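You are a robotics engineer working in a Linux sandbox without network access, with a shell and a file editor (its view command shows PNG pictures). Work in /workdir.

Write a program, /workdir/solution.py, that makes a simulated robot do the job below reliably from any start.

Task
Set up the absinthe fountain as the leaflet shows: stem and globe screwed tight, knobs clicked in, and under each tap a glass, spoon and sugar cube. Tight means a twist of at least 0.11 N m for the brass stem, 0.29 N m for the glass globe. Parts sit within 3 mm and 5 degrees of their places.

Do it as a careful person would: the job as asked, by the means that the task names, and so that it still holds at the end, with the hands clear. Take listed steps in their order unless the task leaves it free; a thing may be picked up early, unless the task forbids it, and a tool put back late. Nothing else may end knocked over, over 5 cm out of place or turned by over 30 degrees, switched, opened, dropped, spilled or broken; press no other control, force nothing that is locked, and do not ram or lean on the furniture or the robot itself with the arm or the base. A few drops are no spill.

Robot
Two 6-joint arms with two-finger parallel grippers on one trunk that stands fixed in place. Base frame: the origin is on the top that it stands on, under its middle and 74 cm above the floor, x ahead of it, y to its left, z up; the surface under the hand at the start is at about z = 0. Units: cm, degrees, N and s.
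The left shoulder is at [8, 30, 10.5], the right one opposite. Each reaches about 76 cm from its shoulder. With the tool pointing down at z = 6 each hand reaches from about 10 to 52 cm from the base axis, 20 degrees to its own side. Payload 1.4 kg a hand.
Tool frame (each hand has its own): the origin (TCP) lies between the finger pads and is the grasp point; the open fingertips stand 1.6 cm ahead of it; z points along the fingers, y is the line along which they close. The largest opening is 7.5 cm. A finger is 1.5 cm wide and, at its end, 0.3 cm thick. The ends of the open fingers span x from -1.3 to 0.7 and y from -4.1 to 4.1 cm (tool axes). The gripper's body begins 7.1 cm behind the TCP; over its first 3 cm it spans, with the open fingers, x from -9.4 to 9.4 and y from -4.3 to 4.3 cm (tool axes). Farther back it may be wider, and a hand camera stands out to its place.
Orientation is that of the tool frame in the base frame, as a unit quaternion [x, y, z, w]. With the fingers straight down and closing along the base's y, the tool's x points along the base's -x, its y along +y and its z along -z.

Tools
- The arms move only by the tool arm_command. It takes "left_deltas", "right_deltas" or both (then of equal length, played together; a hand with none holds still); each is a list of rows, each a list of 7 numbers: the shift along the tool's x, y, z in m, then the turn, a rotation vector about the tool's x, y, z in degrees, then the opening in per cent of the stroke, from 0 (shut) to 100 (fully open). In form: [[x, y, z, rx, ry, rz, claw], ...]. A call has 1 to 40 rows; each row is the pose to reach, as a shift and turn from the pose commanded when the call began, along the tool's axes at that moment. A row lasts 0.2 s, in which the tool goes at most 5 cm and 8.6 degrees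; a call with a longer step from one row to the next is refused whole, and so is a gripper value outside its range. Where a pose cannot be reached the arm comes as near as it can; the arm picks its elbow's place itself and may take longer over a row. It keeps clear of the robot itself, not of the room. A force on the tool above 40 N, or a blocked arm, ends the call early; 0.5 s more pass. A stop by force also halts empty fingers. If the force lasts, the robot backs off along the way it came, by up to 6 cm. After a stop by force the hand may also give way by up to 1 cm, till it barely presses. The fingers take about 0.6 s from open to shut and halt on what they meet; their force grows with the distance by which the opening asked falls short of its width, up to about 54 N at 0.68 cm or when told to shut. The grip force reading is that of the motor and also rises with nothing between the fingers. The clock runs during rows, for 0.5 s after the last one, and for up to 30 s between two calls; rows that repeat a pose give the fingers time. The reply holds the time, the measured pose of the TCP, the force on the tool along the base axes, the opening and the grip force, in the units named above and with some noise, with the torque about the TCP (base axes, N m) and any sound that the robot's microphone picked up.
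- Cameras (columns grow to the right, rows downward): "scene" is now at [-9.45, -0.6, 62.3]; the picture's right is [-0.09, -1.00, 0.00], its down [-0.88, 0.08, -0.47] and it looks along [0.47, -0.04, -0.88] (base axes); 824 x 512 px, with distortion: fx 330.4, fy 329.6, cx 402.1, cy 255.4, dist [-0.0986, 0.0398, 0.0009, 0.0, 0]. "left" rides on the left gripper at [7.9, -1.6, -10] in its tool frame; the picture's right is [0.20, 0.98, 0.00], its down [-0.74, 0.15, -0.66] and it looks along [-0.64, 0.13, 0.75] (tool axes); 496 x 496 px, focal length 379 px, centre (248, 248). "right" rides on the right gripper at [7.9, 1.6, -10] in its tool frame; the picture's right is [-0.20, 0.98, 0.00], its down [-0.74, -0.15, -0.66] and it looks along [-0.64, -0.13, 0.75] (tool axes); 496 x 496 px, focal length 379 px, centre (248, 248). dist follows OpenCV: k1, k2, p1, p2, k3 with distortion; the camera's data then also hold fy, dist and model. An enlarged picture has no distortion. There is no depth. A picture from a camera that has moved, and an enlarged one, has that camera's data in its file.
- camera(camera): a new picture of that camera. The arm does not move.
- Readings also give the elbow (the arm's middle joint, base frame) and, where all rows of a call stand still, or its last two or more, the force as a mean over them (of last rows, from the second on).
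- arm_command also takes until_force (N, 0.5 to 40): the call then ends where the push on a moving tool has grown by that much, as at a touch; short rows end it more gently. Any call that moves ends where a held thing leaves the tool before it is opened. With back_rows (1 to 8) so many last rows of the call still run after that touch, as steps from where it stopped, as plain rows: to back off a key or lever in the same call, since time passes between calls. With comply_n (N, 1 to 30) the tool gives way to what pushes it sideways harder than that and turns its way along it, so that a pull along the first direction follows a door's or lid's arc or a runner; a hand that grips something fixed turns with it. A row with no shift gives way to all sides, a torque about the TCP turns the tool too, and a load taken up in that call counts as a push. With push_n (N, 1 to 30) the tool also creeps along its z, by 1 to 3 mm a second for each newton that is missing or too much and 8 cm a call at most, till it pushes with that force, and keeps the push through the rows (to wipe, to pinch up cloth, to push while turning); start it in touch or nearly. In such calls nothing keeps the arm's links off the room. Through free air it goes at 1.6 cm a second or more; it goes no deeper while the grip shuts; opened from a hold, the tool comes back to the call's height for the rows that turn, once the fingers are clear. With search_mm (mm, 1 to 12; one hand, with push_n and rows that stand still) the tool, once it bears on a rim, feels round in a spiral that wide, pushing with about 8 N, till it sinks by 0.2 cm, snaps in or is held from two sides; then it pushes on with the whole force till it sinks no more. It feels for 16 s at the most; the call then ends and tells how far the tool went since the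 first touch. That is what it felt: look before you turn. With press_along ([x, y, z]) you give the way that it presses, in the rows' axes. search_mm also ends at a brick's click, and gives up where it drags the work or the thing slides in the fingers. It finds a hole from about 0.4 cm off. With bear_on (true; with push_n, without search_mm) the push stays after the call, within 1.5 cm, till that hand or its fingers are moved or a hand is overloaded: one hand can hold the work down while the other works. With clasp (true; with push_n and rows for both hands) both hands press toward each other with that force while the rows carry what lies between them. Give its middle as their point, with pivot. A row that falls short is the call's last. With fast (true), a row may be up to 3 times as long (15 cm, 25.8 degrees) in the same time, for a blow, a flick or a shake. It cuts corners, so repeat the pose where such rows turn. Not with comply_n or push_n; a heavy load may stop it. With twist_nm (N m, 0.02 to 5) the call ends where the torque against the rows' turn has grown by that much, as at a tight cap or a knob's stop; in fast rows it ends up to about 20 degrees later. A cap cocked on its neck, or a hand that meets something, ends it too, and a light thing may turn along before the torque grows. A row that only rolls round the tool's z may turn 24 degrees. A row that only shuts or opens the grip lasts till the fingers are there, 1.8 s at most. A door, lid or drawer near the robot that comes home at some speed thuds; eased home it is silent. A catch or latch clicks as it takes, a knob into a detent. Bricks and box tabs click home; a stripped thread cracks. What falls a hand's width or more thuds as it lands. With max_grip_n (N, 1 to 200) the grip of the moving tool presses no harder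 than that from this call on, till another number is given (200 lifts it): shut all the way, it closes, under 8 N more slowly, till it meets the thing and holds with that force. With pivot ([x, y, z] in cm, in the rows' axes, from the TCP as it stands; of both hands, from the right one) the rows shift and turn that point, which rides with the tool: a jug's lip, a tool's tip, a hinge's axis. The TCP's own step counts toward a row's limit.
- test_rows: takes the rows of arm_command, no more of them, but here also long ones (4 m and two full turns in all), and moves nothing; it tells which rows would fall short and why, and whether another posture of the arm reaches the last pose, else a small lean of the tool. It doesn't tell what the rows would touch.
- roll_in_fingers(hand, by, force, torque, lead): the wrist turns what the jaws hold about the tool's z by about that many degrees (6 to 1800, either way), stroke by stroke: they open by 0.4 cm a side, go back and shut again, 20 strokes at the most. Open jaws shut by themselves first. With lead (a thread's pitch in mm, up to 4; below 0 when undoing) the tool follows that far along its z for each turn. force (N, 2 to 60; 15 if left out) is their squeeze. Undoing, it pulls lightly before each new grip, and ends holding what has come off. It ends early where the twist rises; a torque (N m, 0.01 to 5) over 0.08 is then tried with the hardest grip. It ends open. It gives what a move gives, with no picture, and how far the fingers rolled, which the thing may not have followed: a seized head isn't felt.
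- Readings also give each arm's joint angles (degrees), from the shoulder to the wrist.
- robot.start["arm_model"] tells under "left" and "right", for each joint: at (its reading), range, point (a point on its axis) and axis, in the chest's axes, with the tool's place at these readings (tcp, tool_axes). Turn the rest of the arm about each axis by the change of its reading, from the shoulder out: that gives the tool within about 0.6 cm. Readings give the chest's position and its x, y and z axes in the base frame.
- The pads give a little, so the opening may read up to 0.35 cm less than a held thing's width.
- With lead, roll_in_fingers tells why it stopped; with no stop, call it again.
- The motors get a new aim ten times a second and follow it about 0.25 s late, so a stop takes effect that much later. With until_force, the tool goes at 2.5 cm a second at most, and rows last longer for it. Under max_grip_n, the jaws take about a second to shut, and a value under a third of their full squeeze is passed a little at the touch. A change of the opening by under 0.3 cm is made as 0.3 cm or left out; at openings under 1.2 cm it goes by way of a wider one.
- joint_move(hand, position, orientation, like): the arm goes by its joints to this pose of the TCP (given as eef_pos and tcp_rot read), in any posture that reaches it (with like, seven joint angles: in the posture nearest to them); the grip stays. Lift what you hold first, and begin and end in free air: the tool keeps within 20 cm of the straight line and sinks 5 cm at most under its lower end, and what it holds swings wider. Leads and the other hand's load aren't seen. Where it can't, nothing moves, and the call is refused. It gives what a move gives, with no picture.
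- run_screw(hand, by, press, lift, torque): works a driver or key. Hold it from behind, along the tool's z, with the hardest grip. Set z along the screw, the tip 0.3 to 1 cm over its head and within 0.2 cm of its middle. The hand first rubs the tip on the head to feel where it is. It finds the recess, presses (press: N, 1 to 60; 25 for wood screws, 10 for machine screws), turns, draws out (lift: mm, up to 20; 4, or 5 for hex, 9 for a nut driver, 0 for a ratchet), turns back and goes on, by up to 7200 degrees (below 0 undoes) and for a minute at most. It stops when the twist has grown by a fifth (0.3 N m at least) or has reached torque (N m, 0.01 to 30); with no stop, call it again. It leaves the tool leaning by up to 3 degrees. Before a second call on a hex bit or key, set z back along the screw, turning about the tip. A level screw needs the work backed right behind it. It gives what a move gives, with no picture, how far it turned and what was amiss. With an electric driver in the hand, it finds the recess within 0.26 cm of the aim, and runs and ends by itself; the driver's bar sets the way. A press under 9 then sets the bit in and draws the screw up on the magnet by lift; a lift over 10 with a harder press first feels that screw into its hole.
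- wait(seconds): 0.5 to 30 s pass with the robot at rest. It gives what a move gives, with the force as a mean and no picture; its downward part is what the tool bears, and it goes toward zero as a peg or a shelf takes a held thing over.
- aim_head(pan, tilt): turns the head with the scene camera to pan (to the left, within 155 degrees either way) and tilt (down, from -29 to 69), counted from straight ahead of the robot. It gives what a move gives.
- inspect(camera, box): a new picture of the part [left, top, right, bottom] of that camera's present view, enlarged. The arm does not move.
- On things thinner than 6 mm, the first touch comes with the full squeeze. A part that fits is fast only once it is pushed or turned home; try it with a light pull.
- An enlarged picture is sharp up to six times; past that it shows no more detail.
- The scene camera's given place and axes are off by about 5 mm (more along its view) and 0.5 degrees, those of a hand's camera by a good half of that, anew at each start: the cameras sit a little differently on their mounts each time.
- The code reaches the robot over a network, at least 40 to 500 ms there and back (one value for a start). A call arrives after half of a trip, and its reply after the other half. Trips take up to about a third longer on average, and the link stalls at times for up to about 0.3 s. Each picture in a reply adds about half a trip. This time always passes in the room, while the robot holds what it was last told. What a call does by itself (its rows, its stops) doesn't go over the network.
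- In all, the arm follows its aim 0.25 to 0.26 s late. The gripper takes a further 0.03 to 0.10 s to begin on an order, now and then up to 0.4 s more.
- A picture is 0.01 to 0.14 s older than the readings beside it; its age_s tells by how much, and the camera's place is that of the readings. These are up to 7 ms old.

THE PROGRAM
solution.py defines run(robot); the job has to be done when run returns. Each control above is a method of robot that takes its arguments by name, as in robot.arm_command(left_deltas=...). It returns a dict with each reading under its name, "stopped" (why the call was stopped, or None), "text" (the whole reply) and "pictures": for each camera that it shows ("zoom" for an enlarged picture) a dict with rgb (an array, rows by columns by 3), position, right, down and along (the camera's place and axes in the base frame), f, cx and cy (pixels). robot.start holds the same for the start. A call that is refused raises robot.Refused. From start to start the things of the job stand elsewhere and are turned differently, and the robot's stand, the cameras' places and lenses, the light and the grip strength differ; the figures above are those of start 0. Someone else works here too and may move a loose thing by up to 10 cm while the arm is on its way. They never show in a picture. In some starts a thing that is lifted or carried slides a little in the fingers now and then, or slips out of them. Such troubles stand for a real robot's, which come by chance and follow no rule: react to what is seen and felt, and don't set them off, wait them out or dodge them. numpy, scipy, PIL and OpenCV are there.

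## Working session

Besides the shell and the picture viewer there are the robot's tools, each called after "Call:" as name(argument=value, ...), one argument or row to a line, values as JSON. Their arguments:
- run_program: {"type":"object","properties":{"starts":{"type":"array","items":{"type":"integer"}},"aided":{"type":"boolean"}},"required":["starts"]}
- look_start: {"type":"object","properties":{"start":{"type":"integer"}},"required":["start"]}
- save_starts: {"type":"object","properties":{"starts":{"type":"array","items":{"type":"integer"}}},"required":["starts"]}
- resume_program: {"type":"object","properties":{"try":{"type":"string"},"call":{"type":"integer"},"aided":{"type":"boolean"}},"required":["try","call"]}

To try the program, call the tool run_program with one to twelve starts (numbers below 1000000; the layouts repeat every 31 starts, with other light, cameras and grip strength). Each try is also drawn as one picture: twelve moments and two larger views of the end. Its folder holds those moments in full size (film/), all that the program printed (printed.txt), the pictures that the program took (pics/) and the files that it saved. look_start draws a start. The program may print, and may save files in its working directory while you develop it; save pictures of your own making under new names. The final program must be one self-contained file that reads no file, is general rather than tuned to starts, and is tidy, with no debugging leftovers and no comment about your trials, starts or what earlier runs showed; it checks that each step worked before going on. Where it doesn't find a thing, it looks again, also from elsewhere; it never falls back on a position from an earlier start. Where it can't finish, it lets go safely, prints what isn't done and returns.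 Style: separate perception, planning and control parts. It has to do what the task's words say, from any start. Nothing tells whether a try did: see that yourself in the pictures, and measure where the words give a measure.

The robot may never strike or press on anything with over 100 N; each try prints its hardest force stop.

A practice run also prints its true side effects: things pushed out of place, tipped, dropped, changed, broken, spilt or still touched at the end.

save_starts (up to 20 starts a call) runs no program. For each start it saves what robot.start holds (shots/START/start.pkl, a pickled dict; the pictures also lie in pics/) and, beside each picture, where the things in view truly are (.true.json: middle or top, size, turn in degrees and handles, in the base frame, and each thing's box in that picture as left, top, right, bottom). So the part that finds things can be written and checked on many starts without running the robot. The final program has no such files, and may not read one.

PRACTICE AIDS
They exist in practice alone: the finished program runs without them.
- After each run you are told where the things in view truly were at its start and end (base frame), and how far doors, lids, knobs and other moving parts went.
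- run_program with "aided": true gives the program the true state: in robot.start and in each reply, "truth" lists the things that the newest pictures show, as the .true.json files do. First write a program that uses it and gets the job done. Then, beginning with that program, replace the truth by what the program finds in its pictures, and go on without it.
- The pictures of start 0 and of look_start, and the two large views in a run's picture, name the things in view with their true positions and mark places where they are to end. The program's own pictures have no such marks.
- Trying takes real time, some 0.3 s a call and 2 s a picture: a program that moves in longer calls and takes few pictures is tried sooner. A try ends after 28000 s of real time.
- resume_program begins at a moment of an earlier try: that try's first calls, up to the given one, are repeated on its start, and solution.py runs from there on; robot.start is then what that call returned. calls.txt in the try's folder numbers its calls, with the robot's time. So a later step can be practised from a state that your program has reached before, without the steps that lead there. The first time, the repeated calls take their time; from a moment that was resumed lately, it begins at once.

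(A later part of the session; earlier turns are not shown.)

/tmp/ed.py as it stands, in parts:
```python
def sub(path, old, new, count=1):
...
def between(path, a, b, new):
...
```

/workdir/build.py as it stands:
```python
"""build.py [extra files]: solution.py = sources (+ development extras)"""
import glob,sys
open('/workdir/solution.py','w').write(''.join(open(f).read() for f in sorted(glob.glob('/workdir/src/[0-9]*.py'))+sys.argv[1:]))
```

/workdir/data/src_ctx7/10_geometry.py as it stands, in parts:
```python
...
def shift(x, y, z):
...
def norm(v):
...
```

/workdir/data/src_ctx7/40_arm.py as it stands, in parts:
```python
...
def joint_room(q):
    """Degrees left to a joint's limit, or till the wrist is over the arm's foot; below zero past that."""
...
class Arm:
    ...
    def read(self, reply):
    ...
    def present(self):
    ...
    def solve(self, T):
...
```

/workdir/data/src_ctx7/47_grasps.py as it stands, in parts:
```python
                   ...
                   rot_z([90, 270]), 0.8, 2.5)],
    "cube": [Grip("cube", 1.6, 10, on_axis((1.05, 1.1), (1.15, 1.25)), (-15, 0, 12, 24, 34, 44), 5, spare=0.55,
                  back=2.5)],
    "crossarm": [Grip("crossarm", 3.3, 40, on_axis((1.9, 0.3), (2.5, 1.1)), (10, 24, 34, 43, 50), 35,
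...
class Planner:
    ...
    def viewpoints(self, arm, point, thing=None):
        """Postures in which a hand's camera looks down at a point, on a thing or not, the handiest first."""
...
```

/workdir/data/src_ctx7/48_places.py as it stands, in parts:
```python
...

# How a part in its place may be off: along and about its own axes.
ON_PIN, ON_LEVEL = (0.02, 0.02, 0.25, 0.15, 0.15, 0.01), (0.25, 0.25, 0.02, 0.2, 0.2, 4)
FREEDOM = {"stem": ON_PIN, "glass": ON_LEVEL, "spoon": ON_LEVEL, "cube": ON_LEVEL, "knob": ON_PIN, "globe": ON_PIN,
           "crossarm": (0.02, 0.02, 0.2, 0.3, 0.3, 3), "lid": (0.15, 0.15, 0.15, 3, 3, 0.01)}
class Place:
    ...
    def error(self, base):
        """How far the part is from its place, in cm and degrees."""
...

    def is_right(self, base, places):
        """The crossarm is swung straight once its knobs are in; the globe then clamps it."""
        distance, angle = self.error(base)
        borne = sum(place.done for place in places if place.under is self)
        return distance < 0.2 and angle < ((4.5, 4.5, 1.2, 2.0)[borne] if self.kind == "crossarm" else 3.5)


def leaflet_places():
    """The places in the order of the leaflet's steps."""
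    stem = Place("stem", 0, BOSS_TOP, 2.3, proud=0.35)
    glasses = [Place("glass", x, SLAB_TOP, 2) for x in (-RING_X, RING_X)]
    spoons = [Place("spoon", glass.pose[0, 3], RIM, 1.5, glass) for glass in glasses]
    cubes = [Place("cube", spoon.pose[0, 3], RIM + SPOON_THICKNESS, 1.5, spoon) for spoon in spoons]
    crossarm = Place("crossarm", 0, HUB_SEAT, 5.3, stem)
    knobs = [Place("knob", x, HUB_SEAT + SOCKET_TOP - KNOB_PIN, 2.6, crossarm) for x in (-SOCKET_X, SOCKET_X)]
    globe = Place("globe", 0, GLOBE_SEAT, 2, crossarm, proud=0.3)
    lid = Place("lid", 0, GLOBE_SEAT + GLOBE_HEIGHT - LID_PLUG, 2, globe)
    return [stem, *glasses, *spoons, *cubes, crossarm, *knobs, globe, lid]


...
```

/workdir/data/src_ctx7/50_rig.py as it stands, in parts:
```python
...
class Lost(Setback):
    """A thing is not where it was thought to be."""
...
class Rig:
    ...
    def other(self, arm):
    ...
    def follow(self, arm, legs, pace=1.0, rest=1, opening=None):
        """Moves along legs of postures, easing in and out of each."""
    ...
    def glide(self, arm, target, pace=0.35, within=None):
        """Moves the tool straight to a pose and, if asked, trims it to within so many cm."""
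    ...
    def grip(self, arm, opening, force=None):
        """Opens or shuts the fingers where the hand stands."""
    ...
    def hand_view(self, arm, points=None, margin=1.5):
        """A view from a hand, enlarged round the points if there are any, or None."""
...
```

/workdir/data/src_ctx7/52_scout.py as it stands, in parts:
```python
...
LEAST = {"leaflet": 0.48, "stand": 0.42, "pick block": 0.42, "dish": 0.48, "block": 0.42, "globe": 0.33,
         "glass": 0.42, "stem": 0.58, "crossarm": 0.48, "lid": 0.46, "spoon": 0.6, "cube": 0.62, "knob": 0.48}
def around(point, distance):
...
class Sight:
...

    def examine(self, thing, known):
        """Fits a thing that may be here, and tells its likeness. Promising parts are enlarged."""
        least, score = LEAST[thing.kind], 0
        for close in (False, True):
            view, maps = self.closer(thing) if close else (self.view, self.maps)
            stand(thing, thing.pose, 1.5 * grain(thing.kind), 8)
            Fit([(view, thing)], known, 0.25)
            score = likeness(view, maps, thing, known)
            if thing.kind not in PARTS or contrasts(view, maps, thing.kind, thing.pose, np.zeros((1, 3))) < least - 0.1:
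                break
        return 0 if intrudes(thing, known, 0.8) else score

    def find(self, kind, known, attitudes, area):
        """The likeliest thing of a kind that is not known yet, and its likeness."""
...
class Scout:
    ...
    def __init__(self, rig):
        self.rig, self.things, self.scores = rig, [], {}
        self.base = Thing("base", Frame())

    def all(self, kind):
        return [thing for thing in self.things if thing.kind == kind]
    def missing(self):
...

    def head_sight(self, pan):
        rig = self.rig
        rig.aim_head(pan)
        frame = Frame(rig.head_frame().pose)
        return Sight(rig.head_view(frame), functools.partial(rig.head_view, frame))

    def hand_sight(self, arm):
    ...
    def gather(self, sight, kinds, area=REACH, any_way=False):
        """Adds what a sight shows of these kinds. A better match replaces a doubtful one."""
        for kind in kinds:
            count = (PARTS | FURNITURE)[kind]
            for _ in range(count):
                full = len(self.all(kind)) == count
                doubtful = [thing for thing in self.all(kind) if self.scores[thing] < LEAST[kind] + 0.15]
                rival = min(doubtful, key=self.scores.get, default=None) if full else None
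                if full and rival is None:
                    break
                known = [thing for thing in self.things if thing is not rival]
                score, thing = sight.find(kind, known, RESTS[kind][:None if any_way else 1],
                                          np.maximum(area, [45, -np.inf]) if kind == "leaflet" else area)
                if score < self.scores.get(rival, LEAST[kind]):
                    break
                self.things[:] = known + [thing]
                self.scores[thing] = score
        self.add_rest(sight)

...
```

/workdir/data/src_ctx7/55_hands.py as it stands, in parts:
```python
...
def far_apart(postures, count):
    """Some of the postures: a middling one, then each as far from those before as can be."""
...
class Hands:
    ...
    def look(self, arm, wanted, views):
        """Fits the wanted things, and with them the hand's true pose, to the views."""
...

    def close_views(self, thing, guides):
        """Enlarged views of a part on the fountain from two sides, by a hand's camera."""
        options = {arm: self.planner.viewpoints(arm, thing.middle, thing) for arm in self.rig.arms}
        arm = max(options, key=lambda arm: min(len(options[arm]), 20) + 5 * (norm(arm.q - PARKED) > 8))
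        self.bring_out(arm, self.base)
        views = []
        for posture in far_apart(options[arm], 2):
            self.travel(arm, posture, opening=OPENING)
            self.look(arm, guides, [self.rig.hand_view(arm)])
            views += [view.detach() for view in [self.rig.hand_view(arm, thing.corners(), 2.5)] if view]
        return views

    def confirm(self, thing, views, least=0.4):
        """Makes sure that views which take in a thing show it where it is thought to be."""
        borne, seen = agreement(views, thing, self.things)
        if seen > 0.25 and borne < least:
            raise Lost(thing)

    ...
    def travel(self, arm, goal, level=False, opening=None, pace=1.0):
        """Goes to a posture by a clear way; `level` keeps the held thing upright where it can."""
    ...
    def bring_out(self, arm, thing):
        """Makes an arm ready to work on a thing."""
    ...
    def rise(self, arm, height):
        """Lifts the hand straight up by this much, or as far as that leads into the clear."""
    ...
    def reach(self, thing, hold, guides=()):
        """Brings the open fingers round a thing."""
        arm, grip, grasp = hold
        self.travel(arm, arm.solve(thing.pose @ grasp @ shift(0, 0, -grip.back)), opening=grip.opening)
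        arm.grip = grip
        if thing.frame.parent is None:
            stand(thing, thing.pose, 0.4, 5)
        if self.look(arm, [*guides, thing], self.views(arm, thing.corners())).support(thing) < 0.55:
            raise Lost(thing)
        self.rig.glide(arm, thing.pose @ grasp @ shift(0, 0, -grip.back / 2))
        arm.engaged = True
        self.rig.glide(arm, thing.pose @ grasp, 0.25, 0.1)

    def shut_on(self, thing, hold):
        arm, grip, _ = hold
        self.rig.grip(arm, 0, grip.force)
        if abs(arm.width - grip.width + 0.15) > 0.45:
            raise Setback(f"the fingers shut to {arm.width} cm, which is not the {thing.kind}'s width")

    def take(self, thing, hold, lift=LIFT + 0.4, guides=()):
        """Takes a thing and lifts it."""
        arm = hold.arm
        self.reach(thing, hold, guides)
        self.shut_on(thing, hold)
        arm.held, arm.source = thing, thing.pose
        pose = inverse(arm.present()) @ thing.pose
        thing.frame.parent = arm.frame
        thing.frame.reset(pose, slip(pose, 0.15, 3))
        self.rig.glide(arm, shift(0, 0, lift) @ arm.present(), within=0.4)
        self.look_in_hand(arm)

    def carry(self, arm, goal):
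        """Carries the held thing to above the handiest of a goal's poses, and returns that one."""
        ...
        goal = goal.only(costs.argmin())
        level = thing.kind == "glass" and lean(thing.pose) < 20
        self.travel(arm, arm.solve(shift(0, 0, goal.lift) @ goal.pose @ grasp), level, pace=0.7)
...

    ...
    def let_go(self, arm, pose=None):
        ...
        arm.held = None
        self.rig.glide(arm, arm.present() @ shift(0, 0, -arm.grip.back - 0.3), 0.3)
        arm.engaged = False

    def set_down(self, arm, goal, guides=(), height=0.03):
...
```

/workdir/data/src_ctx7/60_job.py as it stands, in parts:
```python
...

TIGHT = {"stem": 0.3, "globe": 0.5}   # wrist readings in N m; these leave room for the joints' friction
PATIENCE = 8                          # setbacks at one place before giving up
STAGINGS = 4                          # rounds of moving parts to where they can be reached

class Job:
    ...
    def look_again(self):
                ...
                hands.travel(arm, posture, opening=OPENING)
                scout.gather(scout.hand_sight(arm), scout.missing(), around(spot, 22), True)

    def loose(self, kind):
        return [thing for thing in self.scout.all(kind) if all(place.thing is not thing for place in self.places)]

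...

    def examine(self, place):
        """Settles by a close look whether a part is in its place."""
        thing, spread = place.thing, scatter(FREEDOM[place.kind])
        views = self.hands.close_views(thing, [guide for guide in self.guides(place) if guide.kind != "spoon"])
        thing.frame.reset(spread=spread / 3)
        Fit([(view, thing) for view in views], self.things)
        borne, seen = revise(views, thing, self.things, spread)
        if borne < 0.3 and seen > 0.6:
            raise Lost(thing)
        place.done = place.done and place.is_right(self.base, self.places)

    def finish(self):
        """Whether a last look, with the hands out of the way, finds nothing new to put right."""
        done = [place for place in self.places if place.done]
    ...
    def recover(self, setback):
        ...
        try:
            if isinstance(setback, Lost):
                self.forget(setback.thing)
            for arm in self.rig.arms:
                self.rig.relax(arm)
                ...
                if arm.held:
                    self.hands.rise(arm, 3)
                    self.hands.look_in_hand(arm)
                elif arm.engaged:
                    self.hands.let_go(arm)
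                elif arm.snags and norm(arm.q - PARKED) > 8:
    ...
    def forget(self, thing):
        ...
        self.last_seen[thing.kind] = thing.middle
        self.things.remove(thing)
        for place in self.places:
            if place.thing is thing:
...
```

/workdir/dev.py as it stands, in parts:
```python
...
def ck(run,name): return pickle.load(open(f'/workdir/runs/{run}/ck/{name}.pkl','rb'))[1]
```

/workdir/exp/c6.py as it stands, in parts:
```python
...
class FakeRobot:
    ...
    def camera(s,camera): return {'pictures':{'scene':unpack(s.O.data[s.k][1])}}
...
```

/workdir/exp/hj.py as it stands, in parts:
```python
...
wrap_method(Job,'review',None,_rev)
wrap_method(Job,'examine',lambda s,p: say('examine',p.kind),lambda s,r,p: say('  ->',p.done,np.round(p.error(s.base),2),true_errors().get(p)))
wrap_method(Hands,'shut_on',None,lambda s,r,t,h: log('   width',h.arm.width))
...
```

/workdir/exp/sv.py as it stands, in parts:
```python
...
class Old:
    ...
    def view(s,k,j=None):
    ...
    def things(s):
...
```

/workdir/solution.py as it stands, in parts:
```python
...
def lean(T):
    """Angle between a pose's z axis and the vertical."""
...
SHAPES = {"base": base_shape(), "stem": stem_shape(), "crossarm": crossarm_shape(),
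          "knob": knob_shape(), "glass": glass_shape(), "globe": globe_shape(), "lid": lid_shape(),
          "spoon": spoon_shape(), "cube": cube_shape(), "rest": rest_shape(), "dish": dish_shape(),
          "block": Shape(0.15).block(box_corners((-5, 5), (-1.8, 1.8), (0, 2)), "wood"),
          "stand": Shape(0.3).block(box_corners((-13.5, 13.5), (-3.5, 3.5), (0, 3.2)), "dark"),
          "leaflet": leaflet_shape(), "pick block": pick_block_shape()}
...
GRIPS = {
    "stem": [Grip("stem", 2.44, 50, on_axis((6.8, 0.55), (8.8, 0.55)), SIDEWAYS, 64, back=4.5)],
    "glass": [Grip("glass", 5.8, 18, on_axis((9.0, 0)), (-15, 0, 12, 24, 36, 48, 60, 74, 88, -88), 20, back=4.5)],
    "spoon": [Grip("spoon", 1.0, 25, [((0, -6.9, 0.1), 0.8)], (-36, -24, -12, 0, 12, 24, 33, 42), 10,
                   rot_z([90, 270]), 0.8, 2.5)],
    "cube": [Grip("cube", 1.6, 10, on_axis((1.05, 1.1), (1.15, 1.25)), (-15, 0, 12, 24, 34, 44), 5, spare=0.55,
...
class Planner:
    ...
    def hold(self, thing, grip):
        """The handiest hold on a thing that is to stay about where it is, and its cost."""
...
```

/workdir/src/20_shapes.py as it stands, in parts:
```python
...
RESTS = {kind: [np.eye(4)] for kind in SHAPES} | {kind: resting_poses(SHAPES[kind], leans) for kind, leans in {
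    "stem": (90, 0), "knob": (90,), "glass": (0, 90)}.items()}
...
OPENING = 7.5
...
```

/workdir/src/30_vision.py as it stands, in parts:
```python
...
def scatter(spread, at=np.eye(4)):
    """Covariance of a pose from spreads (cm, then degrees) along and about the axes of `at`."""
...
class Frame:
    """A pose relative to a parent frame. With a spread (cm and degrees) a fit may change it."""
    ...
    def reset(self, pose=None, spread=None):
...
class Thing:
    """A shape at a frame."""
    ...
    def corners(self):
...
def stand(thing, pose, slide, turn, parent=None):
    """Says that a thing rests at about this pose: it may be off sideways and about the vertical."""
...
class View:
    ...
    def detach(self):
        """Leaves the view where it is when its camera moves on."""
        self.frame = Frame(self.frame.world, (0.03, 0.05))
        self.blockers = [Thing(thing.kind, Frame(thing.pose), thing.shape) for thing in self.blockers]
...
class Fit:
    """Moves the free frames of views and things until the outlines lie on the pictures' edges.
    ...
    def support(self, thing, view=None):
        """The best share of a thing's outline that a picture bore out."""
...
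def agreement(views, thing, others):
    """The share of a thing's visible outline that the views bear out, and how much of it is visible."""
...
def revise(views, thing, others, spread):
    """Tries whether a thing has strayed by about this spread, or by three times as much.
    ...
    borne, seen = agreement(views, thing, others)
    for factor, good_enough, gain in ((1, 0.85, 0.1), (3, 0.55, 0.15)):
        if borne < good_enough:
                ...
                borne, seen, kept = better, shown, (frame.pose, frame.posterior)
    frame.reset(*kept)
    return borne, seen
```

```bash
cd /workdir && ./py - <<'E'
from ed import *
between('30_vision.py','    for factor, good_enough, gain in','    frame.reset(*kept)','''    for factor, good_enough, gain in ((1, 0.85, 0.06), (3, 0.55, 0.1)):
        if borne < good_enough:
            frame.reset(start)
            for scale in (factor, 0.5):
                frame.reset(spread=spread * scale ** 2)
                Fit([(view, thing) for view in views], others)
            better, shown = agreement(views, thing, others)
            if better > max(borne + gain, 0.48) and shown > 0.8 * seen:
                borne, seen, kept = better, shown, (frame.pose, frame.posterior)
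''')
sub('55_hands.py','''        if thing.frame.parent is None:
            stand(thing, thing.pose, 0.4, 5)
        if self.look(arm, [*guides, thing], self.views(arm, thing.corners())).support(thing) < 0.55:
            raise Lost(thing)
''','''        views = self.views(arm, thing.corners())
        if guides:
            self.look(arm, [*guides, thing], views)
            self.confirm(self.base, views)
            self.confirm(thing, views, 0.3)
        else:
            stand(thing, thing.pose, 0.4, 5)
            if self.look(arm, [thing], views).support(thing) < 0.55:
                raise Lost(thing)
''')
sub('55_hands.py','if abs(arm.width - grip.width + 0.15) > 0.45:','if not -0.6 < arm.width - grip.width < 0.42:')
sub('55_hands.py','''level = thing.kind == "glass" and lean''','''level = thing.kind in ("glass", "globe") and lean''')
sub('55_hands.py','''        self.rig.glide(arm, arm.present() @ shift(0, 0, -arm.grip.back - 0.3), 0.3)
        arm.engaged = False
''','''        q = arm.solve(arm.present() @ shift(0, 0, -np.linspace(0, arm.grip.back + 0.3, 10)))
        self.rig.follow(arm, [q[:max(2, np.append(joint_room(q) > -1, False).argmin())]], 0.3)
        arm.engaged = False
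''')
between('55_hands.py','    def close_views(','    def confirm(','''    def close_views(self, thing, guides):
        """Enlarged views of a part on the fountain from two sides, by a hand's camera."""
        options = {arm: self.planner.viewpoints(arm, thing.middle, thing)[:30] for arm in self.rig.arms}
        arm = max(options, key=lambda arm: len(options[arm]) - 0.2 * norm(arm.foot[:3, 3] - thing.middle))
        self.bring_out(arm, self.base)
        views = []
        for posture in far_apart(options[arm], 2):
            self.travel(arm, posture, opening=OPENING)
            self.look(arm, guides, [self.rig.hand_view(arm)])
            views += [view.detach() for view in [self.rig.hand_view(arm, thing.corners(), 4)] if view]
        return views

''')
sub('30_vision.py','Frame(self.frame.world, (0.03, 0.05))','Frame(self.frame.world, (0.08, 0.15))')
between('60_job.py','    def examine(','    def finish(','''    def examine(self, place):
        """Settles by a close look whether a part is in its place."""
        thing, spread = place.thing, scatter(FREEDOM[place.kind])
        others = [self.base] + [other.thing for other in self.places if other.thing and other is not place]
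        views = self.hands.close_views(thing, others)
        thing.frame.reset(spread=spread / 3)
        Fit([(view, part) for part in others + [thing] for view in views], self.things)
        borne, seen = revise(views, thing, self.things, spread)
        if borne < 0.3 and seen > 0.6:
            self.forget(thing)
        place.done = place.done and place.is_right(self.base, self.places)

''')
sub('60_job.py','''            if isinstance(setback, Lost):
                self.forget(setback.thing)
            for arm''','''            lost = setback.thing if isinstance(setback, Lost) else None
            doubtful = [place for place in self.places if lost and place.thing is lost]
            if lost and not doubtful:
                self.forget(lost)
            for arm''')
sub('60_job.py','''                    self.hands.rise(arm, 3)
        except''','''                    self.hands.rise(arm, 3)
            for place in doubtful:
                self.examine(place)
        except''')
sub('60_job.py','''        self.things.remove(thing)
''','''        self.scout.strike_off(thing)
''')
sub('60_job.py','''                scout.gather(scout.hand_sight(arm), scout.missing(), around(spot, 22), True)
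''','''                scout.gather(scout.hand_sight(arm), scout.missing(), around(spot, 22), True)
        if scout.missing():
            scout.phantoms.clear()
''')
sub('52_scout.py','''        self.base = Thing("base", Frame())
''','''        self.base = Thing("base", Frame())
        self.phantoms = []   # doubtful sightings that a closer look did not bear out
''')
sub('52_scout.py','''    def head_sight(''','''    def is_doubtful(self, thing):
        return self.scores[thing] < LEAST[thing.kind] + 0.15

    def strike_off(self, thing):
        self.things.remove(thing)
        if self.is_doubtful(thing):
            self.phantoms.append(Thing(thing.kind, Frame(thing.pose)))

    def head_sight(''')
sub('52_scout.py','''                doubtful = [thing for thing in self.all(kind) if self.scores[thing] < LEAST[kind] + 0.15]
                rival = min(doubtful, key''','''                rival = min(filter(self.is_doubtful, self.all(kind)), key''')
sub('52_scout.py','''sight.find(kind, known, RESTS[kind][:None if any_way else 1],''','''sight.find(kind, known + self.phantoms, RESTS[kind][:None if any_way else 1],''')
sub('55_hands.py','''        arm.held, arm.source = thing, thing.pose''','''        arm.held, arm.source = thing, thing.pose''')
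between('48_places.py','    def is_right(','def leaflet_places','''    def is_right(self, base, places):
        """Stricter while a part is easy to get at. The crossarm is swung straight once its knobs are in."""
        distance, angle = self.error(base)
        later = [place for place in places[places.index(self):] if place.thing and place.kind != self.kind]
        borne = sum(place.done for place in places if place.under is self)
        limit = (4.5, 4.5, 1.2, 2.0)[borne] if self.kind == "crossarm" else 3.5
        return distance < (0.25 if later or self.kind in SCREWED else 0.18) and angle < limit


''')
sub('48_places.py','''# How a part in its place may be off''','''SCREWED = {"stem": 0.3, "globe": 0.5}   # twists to be read at the wrist in N m, with room for its friction

# How a part in its place may be off''')
s=open('src/60_job.py').read()
s=s.replace('''TIGHT = {"stem": 0.3, "globe": 0.5}   # wrist readings in N m; these leave room for the joints' friction
PATIENCE = 8                          # setbacks at one place before giving up
STAGINGS = 4                          # rounds''','''PATIENCE = 8   # setbacks at one place before giving up
STAGINGS = 4   # rounds''').replace('TIGHT','SCREWED')
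open('src/60_job.py','w').write(s)
sub('47_grasps.py','''(-15, 0, 12, 24, 34, 44), 5, spare=0.55,
                  back=2.5)],''','''(-15, 0, 12, 24, 34, 44, 52, 60, 68), 5,
                  spare=0.55, back=2.5)],''')
E
grep -n "def forget" -A14 src/60_job.py; cat exp/feas4.py | head -50
```

```text
256:    def forget(self, thing):
257-        self.stagings = STAGINGS
258-        if thing is self.base:
259-            return self.scout.find_base()
260-        self.last_seen[thing.kind] = thing.middle
261-        self.scout.strike_off(thing)
262-        for place in self.places:
263-            if place.thing is thing:
264-                place.thing, place.done = None, False
265-
266-    def wind_up(self):
267-        """Lets go safely, takes the hands away and says what is not done."""
268-        for arm in self.rig.arms:
269-            with contextlib.suppress(Setback):
270-                if arm.held:
from world import *
seed=int(sys.argv[1]); rng=np.random.default_rng(seed)
for s in map(int,sys.argv[2:] or range(16)):
    rig=FakeRig(); things=world(s); base=things[0]; out=[]; t0=time.time()
    for th in things:
        if th.kind=='knob' and seed: th.frame.reset(shift(*th.middle[:2],0)@rot_z(rng.uniform(0,360))@RESTS[th.kind][0])
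    PL=Planner(rig.arms,things,np.array([-9,0,62.])); PL.mark_out(); places=leaflet_places()
    def go(th,goal):
        txt=''
        for i in range(5):
            r=PL.route(th,goal)
            if r is None:
                if os.environ.get('WHY'):
                    g=GRIPS[th.kind][0]; print('  ',th.kind,th.middle,'->',goal.pose[:3,3],'base',base.position,round(heading(base.pose[:3,0])))
                    for a in rig.arms: why(PL.space(a,th),g,th.pose@g.poses,LIFT)
                    print('   goal')
                    for a in rig.arms: why(PL.space(a,th),g,goal.poses@g.poses[:,:1],goal.lift)
                return txt+'!!!'
            cost,(arm,grip,grasp),where=r; txt+=arm.name[0] if grip.firm else arm.name[0].upper()
            if where is goal: break
            th.frame.reset(where.pose)
        return txt
    for rnd in range(4):
        n=0
        for th,spot in hemmed_in(PL,base,[t for t in things if t.kind in PARTS],places):
            t=go(th,spot); out.append('STAGE '+th.kind+':'+t)
            if '!' not in t:
                h=PL.route(th,spot,False).hold; c=PL.goal_costs(PL.space(h.arm,th),h.grip,spot,h.grasp[None])[0]; th.frame.reset(spot.poses[c.argmin()]); n+=1
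        if not n: break
    out.append('%.0fs'%(time.time()-t0))
    for p in places:
        while p.thing is None:
            loose=[t for t in things if t.kind==p.kind and all(q.thing is not t for q in places)]
            if not loose: break
            _,th,pl,*_=rehearse(PL,base,loose,[q for q in places if q.kind==p.kind and q.thing is None])
            txt=go(th,pl.goal(base)); pl.seat(th,base)
            if p.kind in TIGHT: h,span=PL.stroke(th); txt+=f'/{span}' if h else '/!!!'
            if p.kind=='knob' and PL.push(th) is None:
                txt+='/!!!'
                if os.environ.get('WHY'):
                    print('  push',th.middle)
                    for a in rig.arms: why(PL.space(a),PUSH,th.pose@PUSH.poses,.5)
            if p.kind=='knob' and PL.push(th) and PL.push(th).grip is not PUSH: txt+='/grip'
            out.append(p.kind[:3]+':'+txt)
        if p.kind=='knob' and p is places[9] and all(PL.hold(q.thing,GRIPS['knob'][0])[1] is None for q in places[8:10] if q.thing): out.append('swing!!!')
    print('%2d'%s,*out,'%.1fs'%(time.time()-t0),flush=True)
```

```bash
cd /workdir && sed -i 's/TIGHT/SCREWED/g' exp/feas4.py && sed -i "s/say('  ->',p.done,np.round(p.error(s.base),2),true_errors().get(p))/say('  ->',p.done,p.thing and np.round(p.error(s.base),2),true_errors().get(p))/" exp/hj.py && python build.py exp/hj.py && python -c "import ast;ast.parse(open('solution.py').read())" && ./py - <<'E'
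from dev import *
g=GRIPS['cube'][0]; print([ (round(180-lean(p[0])),p[0][:3,3].round(1).tolist()) for p in g.poses])
J=ck('046_start5','0722x')
for k,s in SHAPES.items(): pass
for t in J.things: t.shape=SHAPES[t.kind]
for p in J.places:
    if p.kind in('cube','spoon','glass'):
        c,h=J.planner.hold(p.thing,GRIPS[p.kind][0]); print(p.kind,c,h and (h.arm.name,180-lean(h.grasp)))
E
```

```text
[(15, [0.3, 0.0, 2.1]), (0, [-0.0, 0.0, 2.2]), (12, [-0.2, 0.0, 2.1]), (24, [-0.4, 0.0, 2.1]), (34, [-0.6, 0.0, 2.0]), (44, [-0.8, 0.0, 1.8]), (52, [-0.9, 0.0, 1.7]), (60, [-1.0, 0.0, 1.6]), (68, [-1.0, 0.0, 1.5]), (15, [0.3, 0.0, 2.4]), (0, [-0.0, 0.0, 2.4]), (12, [-0.3, 0.0, 2.4]), (24, [-0.5, 0.0, 2.3]), (34, [-0.7, 0.0, 2.2]), (44, [-0.9, 0.0, 2.0]), (52, [-1.0, 0.0, 1.9]), (60, [-1.1, 0.0, 1.8]), (68, [-1.2, 0.0, 1.6])]
glass 4.048673236735991 ('left', 74.0)
glass 4.512909043403056 ('left', 74.0)
spoon 1.308328577759758 ('left', 12.0)
spoon 2.0658977152004883 ('left', 12.0)
cube 5.168764021939349 ('right', 60.000000000000014)
cube 6.767620808577051 ('left', 68.0)
```

Call:
run_program(
  starts=[6,7,8,9,10,11],
  aided=true,
)

```text
start 6: the program ran to its end; ended at 926 s after 490 calls; force stops 0; side effects: garnish block was pushed out of place; fountain sugar1 is still touched; picture: runs/047_start6/film.png
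truly, at the start (base frame, cm): marble base middle [29.9, 18.0, 2.6], turned -94.0 degrees; brass crossarm middle [52.6, -12.8, 1.5], turned -164.0 degrees; brass lid middle [29.4, 61.1, 1.9], turned -78.0 degrees; absinthe glass middle [12.2, 17.8, 5.0], turned 169.0 degrees; slotted spoon middle [44.1, 10.3, 1.7], turned -7.0 degrees; sugar cube middle [43.4, 37.4, 1.2], turned -90.0 degrees; absinthe glass middle [23.5, 49.1, 5.0], turned -62.0 degrees; slotted spoon middle [49.8, 9.6, 1.7], turned -7.0 degrees; sugar cube middle [43.8, 33.1, 1.2], turned -80.0 degrees; brass stem middle [18.1, -5.4, 1.5], turned 19.0 degrees; green tap knob middle [30.6, -0.9, 0.9], turned -108.0 degrees; green tap knob middle [34.3, -8.1, 0.9], turned -40.0 degrees; sugar dish middle [43.6, 35.2, 0.4], turned -85.0 degrees; spoon rest middle [47.1, 11.3, 0.8], turned -97.0 degrees; fountain leaflet middle [63.6, 22.0, 13.3], turned -90.0 degrees; small wooden block middle [40.5, -1.5, 1.0], turned 0.0 degrees
truly, at the end (base frame, cm): marble base middle [29.9, 17.9, 2.6], turned -94.0 degrees; brass crossarm middle [52.6, -12.8, 1.5], turned -164.0 degrees; brass lid middle [29.4, 61.1, 1.9], turned -78.0 degrees; absinthe glass middle [29.5, 8.1, 7.1], turned 136.0 degrees; slotted spoon middle [32.9, 27.5, 12.3], turned 86.0 degrees; sugar cube middle [30.4, 27.6, 13.2], turned 175.0 degrees; absinthe glass middle [30.5, 27.6, 7.1], turned -126.0 degrees; slotted spoon middle [28.9, 12.4, 2.5], turned 113.0 degrees; sugar cube middle [26.2, 9.1, 14.8], turned 170.0 degrees; brass stem middle [29.9, 17.9, 12.2], turned -98.0 degrees; green tap knob middle [30.6, -0.9, 0.9], turned -108.0 degrees; green tap knob middle [34.3, -8.1, 0.9], turned -40.0 degrees; glass globe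 middle [44.7, 57.4, 5.6], turned 30.0 degrees; small wooden block middle [40.5, -1.5, 1.0], turned 0.0 degrees; spoon rest middle [47.1, 11.3, 0.8], turned -97.0 degrees; sugar dish middle [43.6, 35.2, 0.4], turned -85.0 degrees
stem@170 glass@201 glass@234 spoon@269 spoon@299 Setback: the cube is not where it was
[302]   ^ at fill>insert>bring>take>reach
[302] look again ['cube']
[374] still missing ['cube']
cube@418 [418] look again ['cube']
[443] still missing []
Setback: the left hand did not get there
[473]   ^ at fill>insert>line_up>glide
Setback: no way was found to bring the cube to its place
[476]   ^ at fill>insert>bring
Setback: no way was found to bring the cube to its place
[479]   ^ at fill>insert>bring
Setback: no way was found to bring the cube to its place
[482]   ^ at fill>insert>bring
Setback: no way was found to bring the cube to its place
[484]   ^ at fill>insert>bring
Setback: no way was found to bring the cube to its place
[486]   ^ at fill>insert>bring
Setback: no way was found to bring the cube to its place
[488]   ^ at fill>insert>bring
Not done: cube, crossarm, knob, knob, globe, lid

END calls 490 real 706s cpu 124s sim None

start 7: the program ran to its end; ended at 558 s after 274 calls; force stops 0; side effects: fountain glass0 is still touched; picture: runs/047_start7/film.png
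truly, at the start (base frame, cm): marble base middle [32.6, -18.8, 2.6], turned -90.0 degrees; brass crossarm middle [31.0, -55.5, 1.5], turned -168.0 degrees; brass lid middle [33.5, 19.5, 1.9], turned 158.0 degrees; absinthe glass middle [21.1, 0.3, 5.0], turned 22.0 degrees; slotted spoon middle [42.9, -26.9, 1.7], turned -11.0 degrees; sugar cube middle [44.8, -4.7, 1.2], turned -82.0 degrees; absinthe glass middle [20.6, 16.6, 5.0], turned -95.0 degrees; slotted spoon middle [48.6, -27.9, 1.7], turned -11.0 degrees; sugar cube middle [45.8, -8.9, 1.2], turned -72.0 degrees; green tap knob middle [14.7, -20.3, 0.9], turned -130.0 degrees; green tap knob middle [21.3, -30.0, 0.9], turned 19.0 degrees; glass globe middle [38.9, 8.5, 5.6], turned 178.0 degrees; spoon rest middle [46.0, -26.1, 0.8], turned -101.0 degrees; cocktail pick middle [37.5, 41.0, 6.9], turned 90.0 degrees; cocktail pick middle [41.5, 41.0, 6.9], turned 90.0 degrees; cocktail pick middle [33.5, 41.0, 6.9], turned 90.0 degrees
truly, at the end (base frame, cm): marble base middle [32.6, -18.7, 2.6], turned -90.0 degrees; brass crossarm middle [31.0, -55.5, 1.5], turned -168.0 degrees; brass lid middle [33.5, 19.5, 1.9], turned 158.0 degrees; absinthe glass middle [9.8, -14.2, 2.7], turned 2.0 degrees; slotted spoon middle [42.9, -26.9, 1.7], turned -11.0 degrees; sugar cube middle [44.8, -4.7, 1.2], turned -82.0 degrees; absinthe glass middle [32.6, -8.9, 7.1], turned -106.0 degrees; slotted spoon middle [48.6, -27.9, 1.7], turned -11.0 degrees; sugar cube middle [45.8, -8.9, 1.2], turned -72.0 degrees; brass stem middle [32.6, -18.7, 12.2], turned -100.0 degrees; green tap knob middle [22.0, -23.2, 0.9], turned -142.0 degrees; green tap knob middle [21.3, -30.0, 0.9], turned 19.0 degrees; glass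 globe middle [38.9, 8.5, 5.6], turned 178.0 degrees
stem@163 glass@198 Setback: the right arm was stopped in row 6 (right hand): the held thing left the tool; the commanded pose is now the measured one
[213]   ^ at fill>insert>bring>carry>travel>follow>rows
Setback: the glass has left the hand
Setback: the glass has left the hand
[215]   ^ at fill>insert>line_up>look_in_hand
[217] look again ['glass']
[229] still missing []
Setback: the right hand did not get there
[236]   ^ at fill>insert>bring>take>reach>glide
Setback: the right hand did not get there
[243]   ^ at fill>insert>bring>take>reach>glide
Setback: the right hand did not get there
[250]   ^ at fill>insert>bring>take>reach>glide
Setback: the right hand did not get there
[257]   ^ at fill>insert>bring>take>reach>glide
Setback: the right hand did not get there
[264]   ^ at fill>insert>bring>take>reach>glide
Setback: the right hand did not get there
[271]   ^ at fill>insert>bring>take>reach>glide
Not done: glass, spoon, spoon, cube, cube, crossarm, knob, knob, globe, lid

END calls 274 real 434s cpu 79s sim 557.6

start 8: the program ran to its end; ended at 1477 s after 794 calls; force stops 0; side effects: none; picture: runs/047_start8/film.png
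truly, at the start (base frame, cm): marble base middle [32.7, 11.1, 2.6], turned -89.0 degrees; brass crossarm middle [42.3, -26.2, 1.5], turned 78.0 degrees; brass lid middle [28.5, 56.0, 1.9], turned -22.0 degrees; absinthe glass middle [19.7, 12.6, 5.0], turned -107.0 degrees; slotted spoon middle [43.1, 1.6, 1.7], turned 0.0 degrees; sugar cube middle [47.2, 22.1, 1.2], turned -88.0 degrees; absinthe glass middle [19.5, 44.7, 5.0], turned -75.0 degrees; slotted spoon middle [48.9, 1.6, 1.7], turned 0.0 degrees; sugar cube middle [47.7, 17.7, 1.2], turned -78.0 degrees; brass stem middle [15.6, -2.5, 1.5], turned 60.0 degrees; green tap knob middle [23.8, -12.0, 0.9], turned -147.0 degrees; green tap knob middle [42.3, 11.5, 0.9], turned -156.0 degrees; glass globe middle [34.5, 39.5, 5.6], turned -32.0 degrees; sugar dish middle [47.5, 19.9, 0.4], turned -83.0 degrees; small wooden block middle [40.5, -11.5, 1.0], turned 0.0 degrees; spoon rest middle [46.0, 2.9, 0.8], turned -90.0 degrees
truly, at the end (base frame, cm): marble base middle [32.7, 11.1, 2.6], turned -89.0 degrees; brass crossarm middle [32.7, 11.1, 17.7], turned 92.0 degrees; brass lid middle [32.8, 11.1, 31.5], turned -106.0 degrees; absinthe glass middle [32.9, 1.4, 7.1], turned -111.0 degrees; slotted spoon middle [30.1, 20.8, 12.3], turned -89.0 degrees; sugar cube middle [32.9, 1.3, 13.2], turned 0.0 degrees; absinthe glass middle [32.4, 21.0, 7.1], turned 180.0 degrees; slotted spoon middle [30.4, 1.3, 12.3], turned -89.0 degrees; sugar cube middle [32.4, 21.0, 13.2], turned 0.0 degrees; brass stem middle [32.7, 11.1, 12.2], turned -118.0 degrees; green tap knob middle [33.0, 3.6, 19.0], turned -118.0 degrees; green tap knob middle [32.4, 18.6, 19.0], turned 143.0 degrees; glass globe middle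 [32.7, 11.1, 24.8], turned -114.0 degrees
stem@178 glass@223 glass@261 spoon@321 spoon@353 cube@386 cube@422 [467] examine spoon
[474]   -> True [0.19 0.26] [0.04 0.2  0.03]0.0t0
crossarm@474 Setback: the knob could not be lined up
[545]   ^ at fill>insert>line_up
knob@597 knob@646 globe@754 lid@792 The fountain is set up.

END calls 794 real 1056s cpu 142s sim None

start 9: the program ran to its end; ended at 1602 s after 776 calls; force stops 0; side effects: none; picture: runs/047_start9/film.png
truly, at the start (base frame, cm): marble base middle [15.4, 2.3, 2.6], turned -88.0 degrees; brass crossarm middle [44.8, -38.4, 1.5], turned 88.0 degrees; brass lid middle [40.4, 37.1, 1.9], turned -64.0 degrees; absinthe glass middle [27.6, -0.1, 5.0], turned -155.0 degrees; slotted spoon middle [41.4, -9.5, 1.7], turned 22.0 degrees; sugar cube middle [47.6, 15.5, 1.2], turned -97.0 degrees; absinthe glass middle [15.0, 22.0, 5.0], turned 74.0 degrees; slotted spoon middle [46.8, -7.4, 1.7], turned 22.0 degrees; sugar cube middle [47.5, 11.1, 1.2], turned -87.0 degrees; brass stem middle [28.7, -11.3, 1.5], turned -136.0 degrees; green tap knob middle [29.4, -31.8, 0.9], turned -61.0 degrees; green tap knob middle [22.1, -25.3, 0.9], turned -95.0 degrees; glass globe middle [32.6, 12.7, 5.6], turned -29.0 degrees; small wooden block middle [40.5, -21.5, 1.0], turned 0.0 degrees; sugar dish middle [47.6, 13.3, 0.4], turned -92.0 degrees; spoon rest middle [43.6, -7.2, 0.8], turned -68.0 degrees
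truly, at the end (base frame, cm): marble base middle [15.4, 2.2, 2.6], turned -89.0 degrees; brass crossarm middle [15.4, 2.2, 17.7], turned -89.0 degrees; brass lid middle [15.4, 2.3, 31.5], turned -147.0 degrees; absinthe glass middle [15.1, 12.1, 7.1], turned -156.0 degrees; slotted spoon middle [17.6, 12.1, 12.3], turned 91.0 degrees; sugar cube middle [15.7, -7.6, 13.2], turned -89.0 degrees; absinthe glass middle [15.6, -7.5, 7.1], turned 52.0 degrees; slotted spoon middle [18.0, -7.5, 12.3], turned 91.0 degrees; sugar cube middle [15.2, 12.1, 13.2], turned 0.0 degrees; brass stem middle [15.4, 2.2, 12.2], turned -90.0 degrees; green tap knob middle [15.3, 9.7, 19.0], turned -66.0 degrees; green tap knob middle [15.6, -5.3, 19.0], turned -69.0 degrees; glass globe middle [15.4, 2.2, 24.8], turned -73.0 degrees
stem@201 glass@248 glass@276 spoon@305 spoon@351 [382] examine cube
[388]   -> False [0.26 0.29] [-0.2  -0.13  0.03]1.0t0
Setback: the cube is not quite in its place
[388]   ^ at fill
cube@409 cube@441 crossarm@478 knob@537 knob@604 [737] examine cube
[738]   -> True [0.12 0.82] [-0.   -0.13  0.03]0.0t0
globe@738 lid@774 The fountain is set up.

END calls 776 real 1090s cpu 140s sim None

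start 10: the program ran to its end; ended at 1899 s after 1005 calls; force stops 0; side effects: none; picture: runs/047_start10/film.png
truly, at the start (base frame, cm): marble base middle [32.1, 2.1, 2.6], turned -85.0 degrees; brass crossarm middle [47.0, -32.7, 1.5], turned 170.0 degrees; brass lid middle [43.5, 20.7, 1.9], turned 91.0 degrees; absinthe glass middle [24.0, 23.9, 5.0], turned 120.0 degrees; slotted spoon middle [43.3, -10.0, 1.7], turned -1.0 degrees; sugar cube middle [47.6, 10.6, 1.2], turned -93.0 degrees; absinthe glass middle [10.1, 7.9, 5.0], turned -110.0 degrees; slotted spoon middle [49.1, -10.1, 1.7], turned -1.0 degrees; sugar cube middle [47.7, 6.2, 1.2], turned -83.0 degrees; brass stem middle [15.1, -12.8, 1.5], turned -98.0 degrees; green tap knob middle [29.6, -29.3, 0.9], turned 84.0 degrees; green tap knob middle [25.3, -17.6, 0.9], turned 167.0 degrees; glass globe middle [25.1, 36.0, 5.6], turned 16.0 degrees; small wooden block middle [40.5, -21.5, 1.0], turned 0.0 degrees; spoon rest middle [46.2, -8.7, 0.8], turned -91.0 degrees; sugar dish middle [47.6, 8.4, 0.4], turned -88.0 degrees
truly, at the end (base frame, cm): marble base middle [32.1, 2.1, 2.6], turned -85.0 degrees; brass crossarm middle [32.2, 2.2, 17.7], turned -84.0 degrees; brass lid middle [32.2, 2.1, 31.5], turned 67.0 degrees; absinthe glass middle [31.3, 11.9, 7.1], turned 19.0 degrees; slotted spoon middle [29.0, 11.9, 12.3], turned -85.0 degrees; sugar cube middle [31.4, 11.8, 13.2], turned -89.0 degrees; absinthe glass middle [32.9, -7.5, 7.1], turned -154.0 degrees; slotted spoon middle [30.6, -7.8, 12.3], turned -85.0 degrees; sugar cube middle [33.2, -7.7, 13.2], turned -85.0 degrees; brass stem middle [32.1, 2.1, 12.2], turned -105.0 degrees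; green tap knob middle [31.3, 9.6, 19.0], turned -120.0 degrees; green tap knob middle [33.0, -5.3, 19.0], turned -68.0 degrees; glass globe middle [32.1, 2.1, 24.8], turned -32.0 degrees
stem@200 glass@233 glass@264 [305] examine spoon
[311]   -> False [0.21 1.16] [0.17 0.11 0.03]1.0t0
Setback: the spoon is not quite in its place
[311]   ^ at fill
spoon@339 spoon@367 [432] examine cube
[438]   -> False [0.12 5.86] [-0.05 -0.14  0.03]-5.0t0
Setback: the cube is not quite in its place
[438]   ^ at fill
cube@463 [496] examine cube
[502]   -> False [0.07 4.5 ] [0.07 0.05 0.03]-5.0t0
[502] examine cube
[509]   -> False [0.04 5.31] [-0.07 -0.05  0.03]-5.0t0
Setback: the cube is not quite in its place
[509]   ^ at fill
[535] examine cube
[541]   -> False [0.33 3.03] [ 0.06 -0.05  0.03]-5.0t0
[541] examine cube
[548]   -> False [0.04 5.34] [-0.07 -0.05  0.03]-5.0t0
Setback: the cube is not quite in its place
[548]   ^ at fill
[580] examine cube
[587]   -> False [0.04 5.27] [-0.07 -0.05  0.03]-5.0t0
cube@587 cube@608 Setback: the right arm was stopped in row 5 (right hand): the held thing left the tool; the commanded pose is now the measured one
[619]   ^ at fill>insert>bring>take>glide>follow>rows
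[621] look again ['crossarm']
[623] still missing []
[664] examine cube
[671]   -> False [0.35 1.77] [ 0.06 -0.05  0.03]-4.0t0
crossarm@671 Setback: the cube cannot be reached
[671]   ^ at fill>adjust>hold_on
Setback: the cube cannot be reached
[671]   ^ at fill>adjust>hold_on
Setback: the cube cannot be reached
[671]   ^ at fill>adjust>hold_on
Setback: the cube cannot be reached
[671]   ^ at fill>adjust>hold_on
Setback: the cube cannot be reached
[671]   ^ at fill>adjust>hold_on
Setback: the cube cannot be reached
[671]   ^ at fill>adjust>hold_on
[750] examine cube
[756]   -> False [0.32 1.77] [ 0.06 -0.05  0.03]-4.0t0
knob@756 [815] examine cube
[822]   -> False [0.34 1.85] [ 0.06 -0.05  0.03]-4.0t0
[822] examine crossarm
[822]   -> False [0.05 1.81] [-0.1   0.01 -0.05]2.0t0
knob@822 [846] examine cube
[853]   -> False [0.36 2.05] [ 0.06 -0.05  0.03]-4.0t0
crossarm@853 globe@978 lid@1003 Not done: cube

END calls 1005 real 1254s cpu 211s sim None

start 11: the program ran to its end; ended at 779 s after 456 calls; force stops 0; side effects: none; picture: runs/047_start11/film.png
truly, at the start (base frame, cm): marble base middle [23.2, -50.1, 2.6], turned 0.0 degrees; brass crossarm middle [12.1, -72.8, 1.5], turned 146.0 degrees; brass lid middle [53.3, -18.5, 1.9], turned 2.0 degrees; absinthe glass middle [28.3, -8.3, 5.0], turned -173.0 degrees; sugar cube middle [41.4, -29.5, 1.2], turned -63.0 degrees; absinthe glass middle [21.3, -34.8, 5.0], turned -119.0 degrees; slotted spoon middle [49.5, -57.5, 1.7], turned 1.0 degrees; sugar cube middle [43.7, -33.2, 1.2], turned -53.0 degrees; brass stem middle [31.9, -65.3, 1.5], turned 175.0 degrees; green tap knob middle [23.8, -90.4, 0.9], turned 73.0 degrees; green tap knob middle [13.8, -61.0, 0.9], turned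 -143.0 degrees; glass globe middle [26.3, -19.4, 5.6], turned -164.0 degrees; sugar dish middle [42.6, -31.4, 0.4], turned -58.0 degrees; black stand middle [29.5, 35.0, 1.6], turned -90.0 degrees; cocktail pick middle [41.5, 11.0, 6.9], turned 90.0 degrees; cocktail pick middle [37.5, 11.0, 6.9], turned 90.0 degrees
truly, at the end (base frame, cm): marble base middle [23.2, -50.1, 2.6], turned 0.0 degrees; brass crossarm middle [23.2, -50.1, 17.7], turned -180.0 degrees; brass lid middle [53.3, -18.5, 1.9], turned 2.0 degrees; absinthe glass middle [33.0, -50.0, 7.1], turned 122.0 degrees; slotted spoon middle [13.4, -52.6, 12.3], turned 0.0 degrees; sugar cube middle [32.8, -50.0, 13.2], turned 4.0 degrees; absinthe glass middle [13.5, -50.0, 7.1], turned -159.0 degrees; slotted spoon middle [33.0, -52.5, 12.3], turned 0.0 degrees; sugar cube middle [13.4, -49.8, 13.2], turned -87.0 degrees; brass stem middle [23.2, -50.1, 12.2], turned -170.0 degrees; green tap knob middle [6.0, -57.3, 0.9], turned 89.0 degrees; glass globe middle [26.3, -19.4, 5.6], turned -164.0 degrees
[41] look again ['crossarm', 'knob']
[84] still missing []
stem@192 glass@224 glass@265 spoon@305 spoon@337 cube@370 cube@407 [444] examine cube
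[450]   -> False [0.16 4.59] [-0.2   0.1   0.03]4.0t0
crossarm@450 Setback: the cube cannot be reached
[450]   ^ at fill>adjust>hold_on
Setback: the cube cannot be reached
[450]   ^ at fill>adjust>hold_on
Setback: the cube cannot be reached
[450]   ^ at fill>adjust>hold_on
Setback: the cube cannot be reached
[450]   ^ at fill>adjust>hold_on
Setback: the cube cannot be reached
[450]   ^ at fill>adjust>hold_on
Setback: the cube cannot be reached
[450]   ^ at fill>adjust>hold_on
Setback: the cube cannot be reached
[450]   ^ at fill>adjust>hold_on
Setback: the cube cannot be reached
[450]   ^ at fill>adjust>hold_on
Setback: the knob is not where it was
[453]   ^ at fill>insert>bring>take>reach
[453] look again ['knob']
[455] still missing []
Setback: no way was found to bring the knob to its place
[455]   ^ at fill>insert>bring
Setback: no way was found to bring the knob to its place
[455]   ^ at fill>insert>bring
Setback: no way was found to bring the knob to its place
[455]   ^ at fill>insert>bring
Setback: no way was found to bring the knob to its place
[455]   ^ at fill>insert>bring
Setback: no way was found to bring the knob to its place
[455]   ^ at fill>insert>bring
Setback: no way was found to bring the knob to its place
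[455]   ^ at fill>insert>bring
Setback: no way was found to bring the knob to its place
[455]   ^ at fill>insert>bring
Not done: cube, knob, knob, globe, lid

END calls 456 real 667s cpu 157s sim 778.7
```

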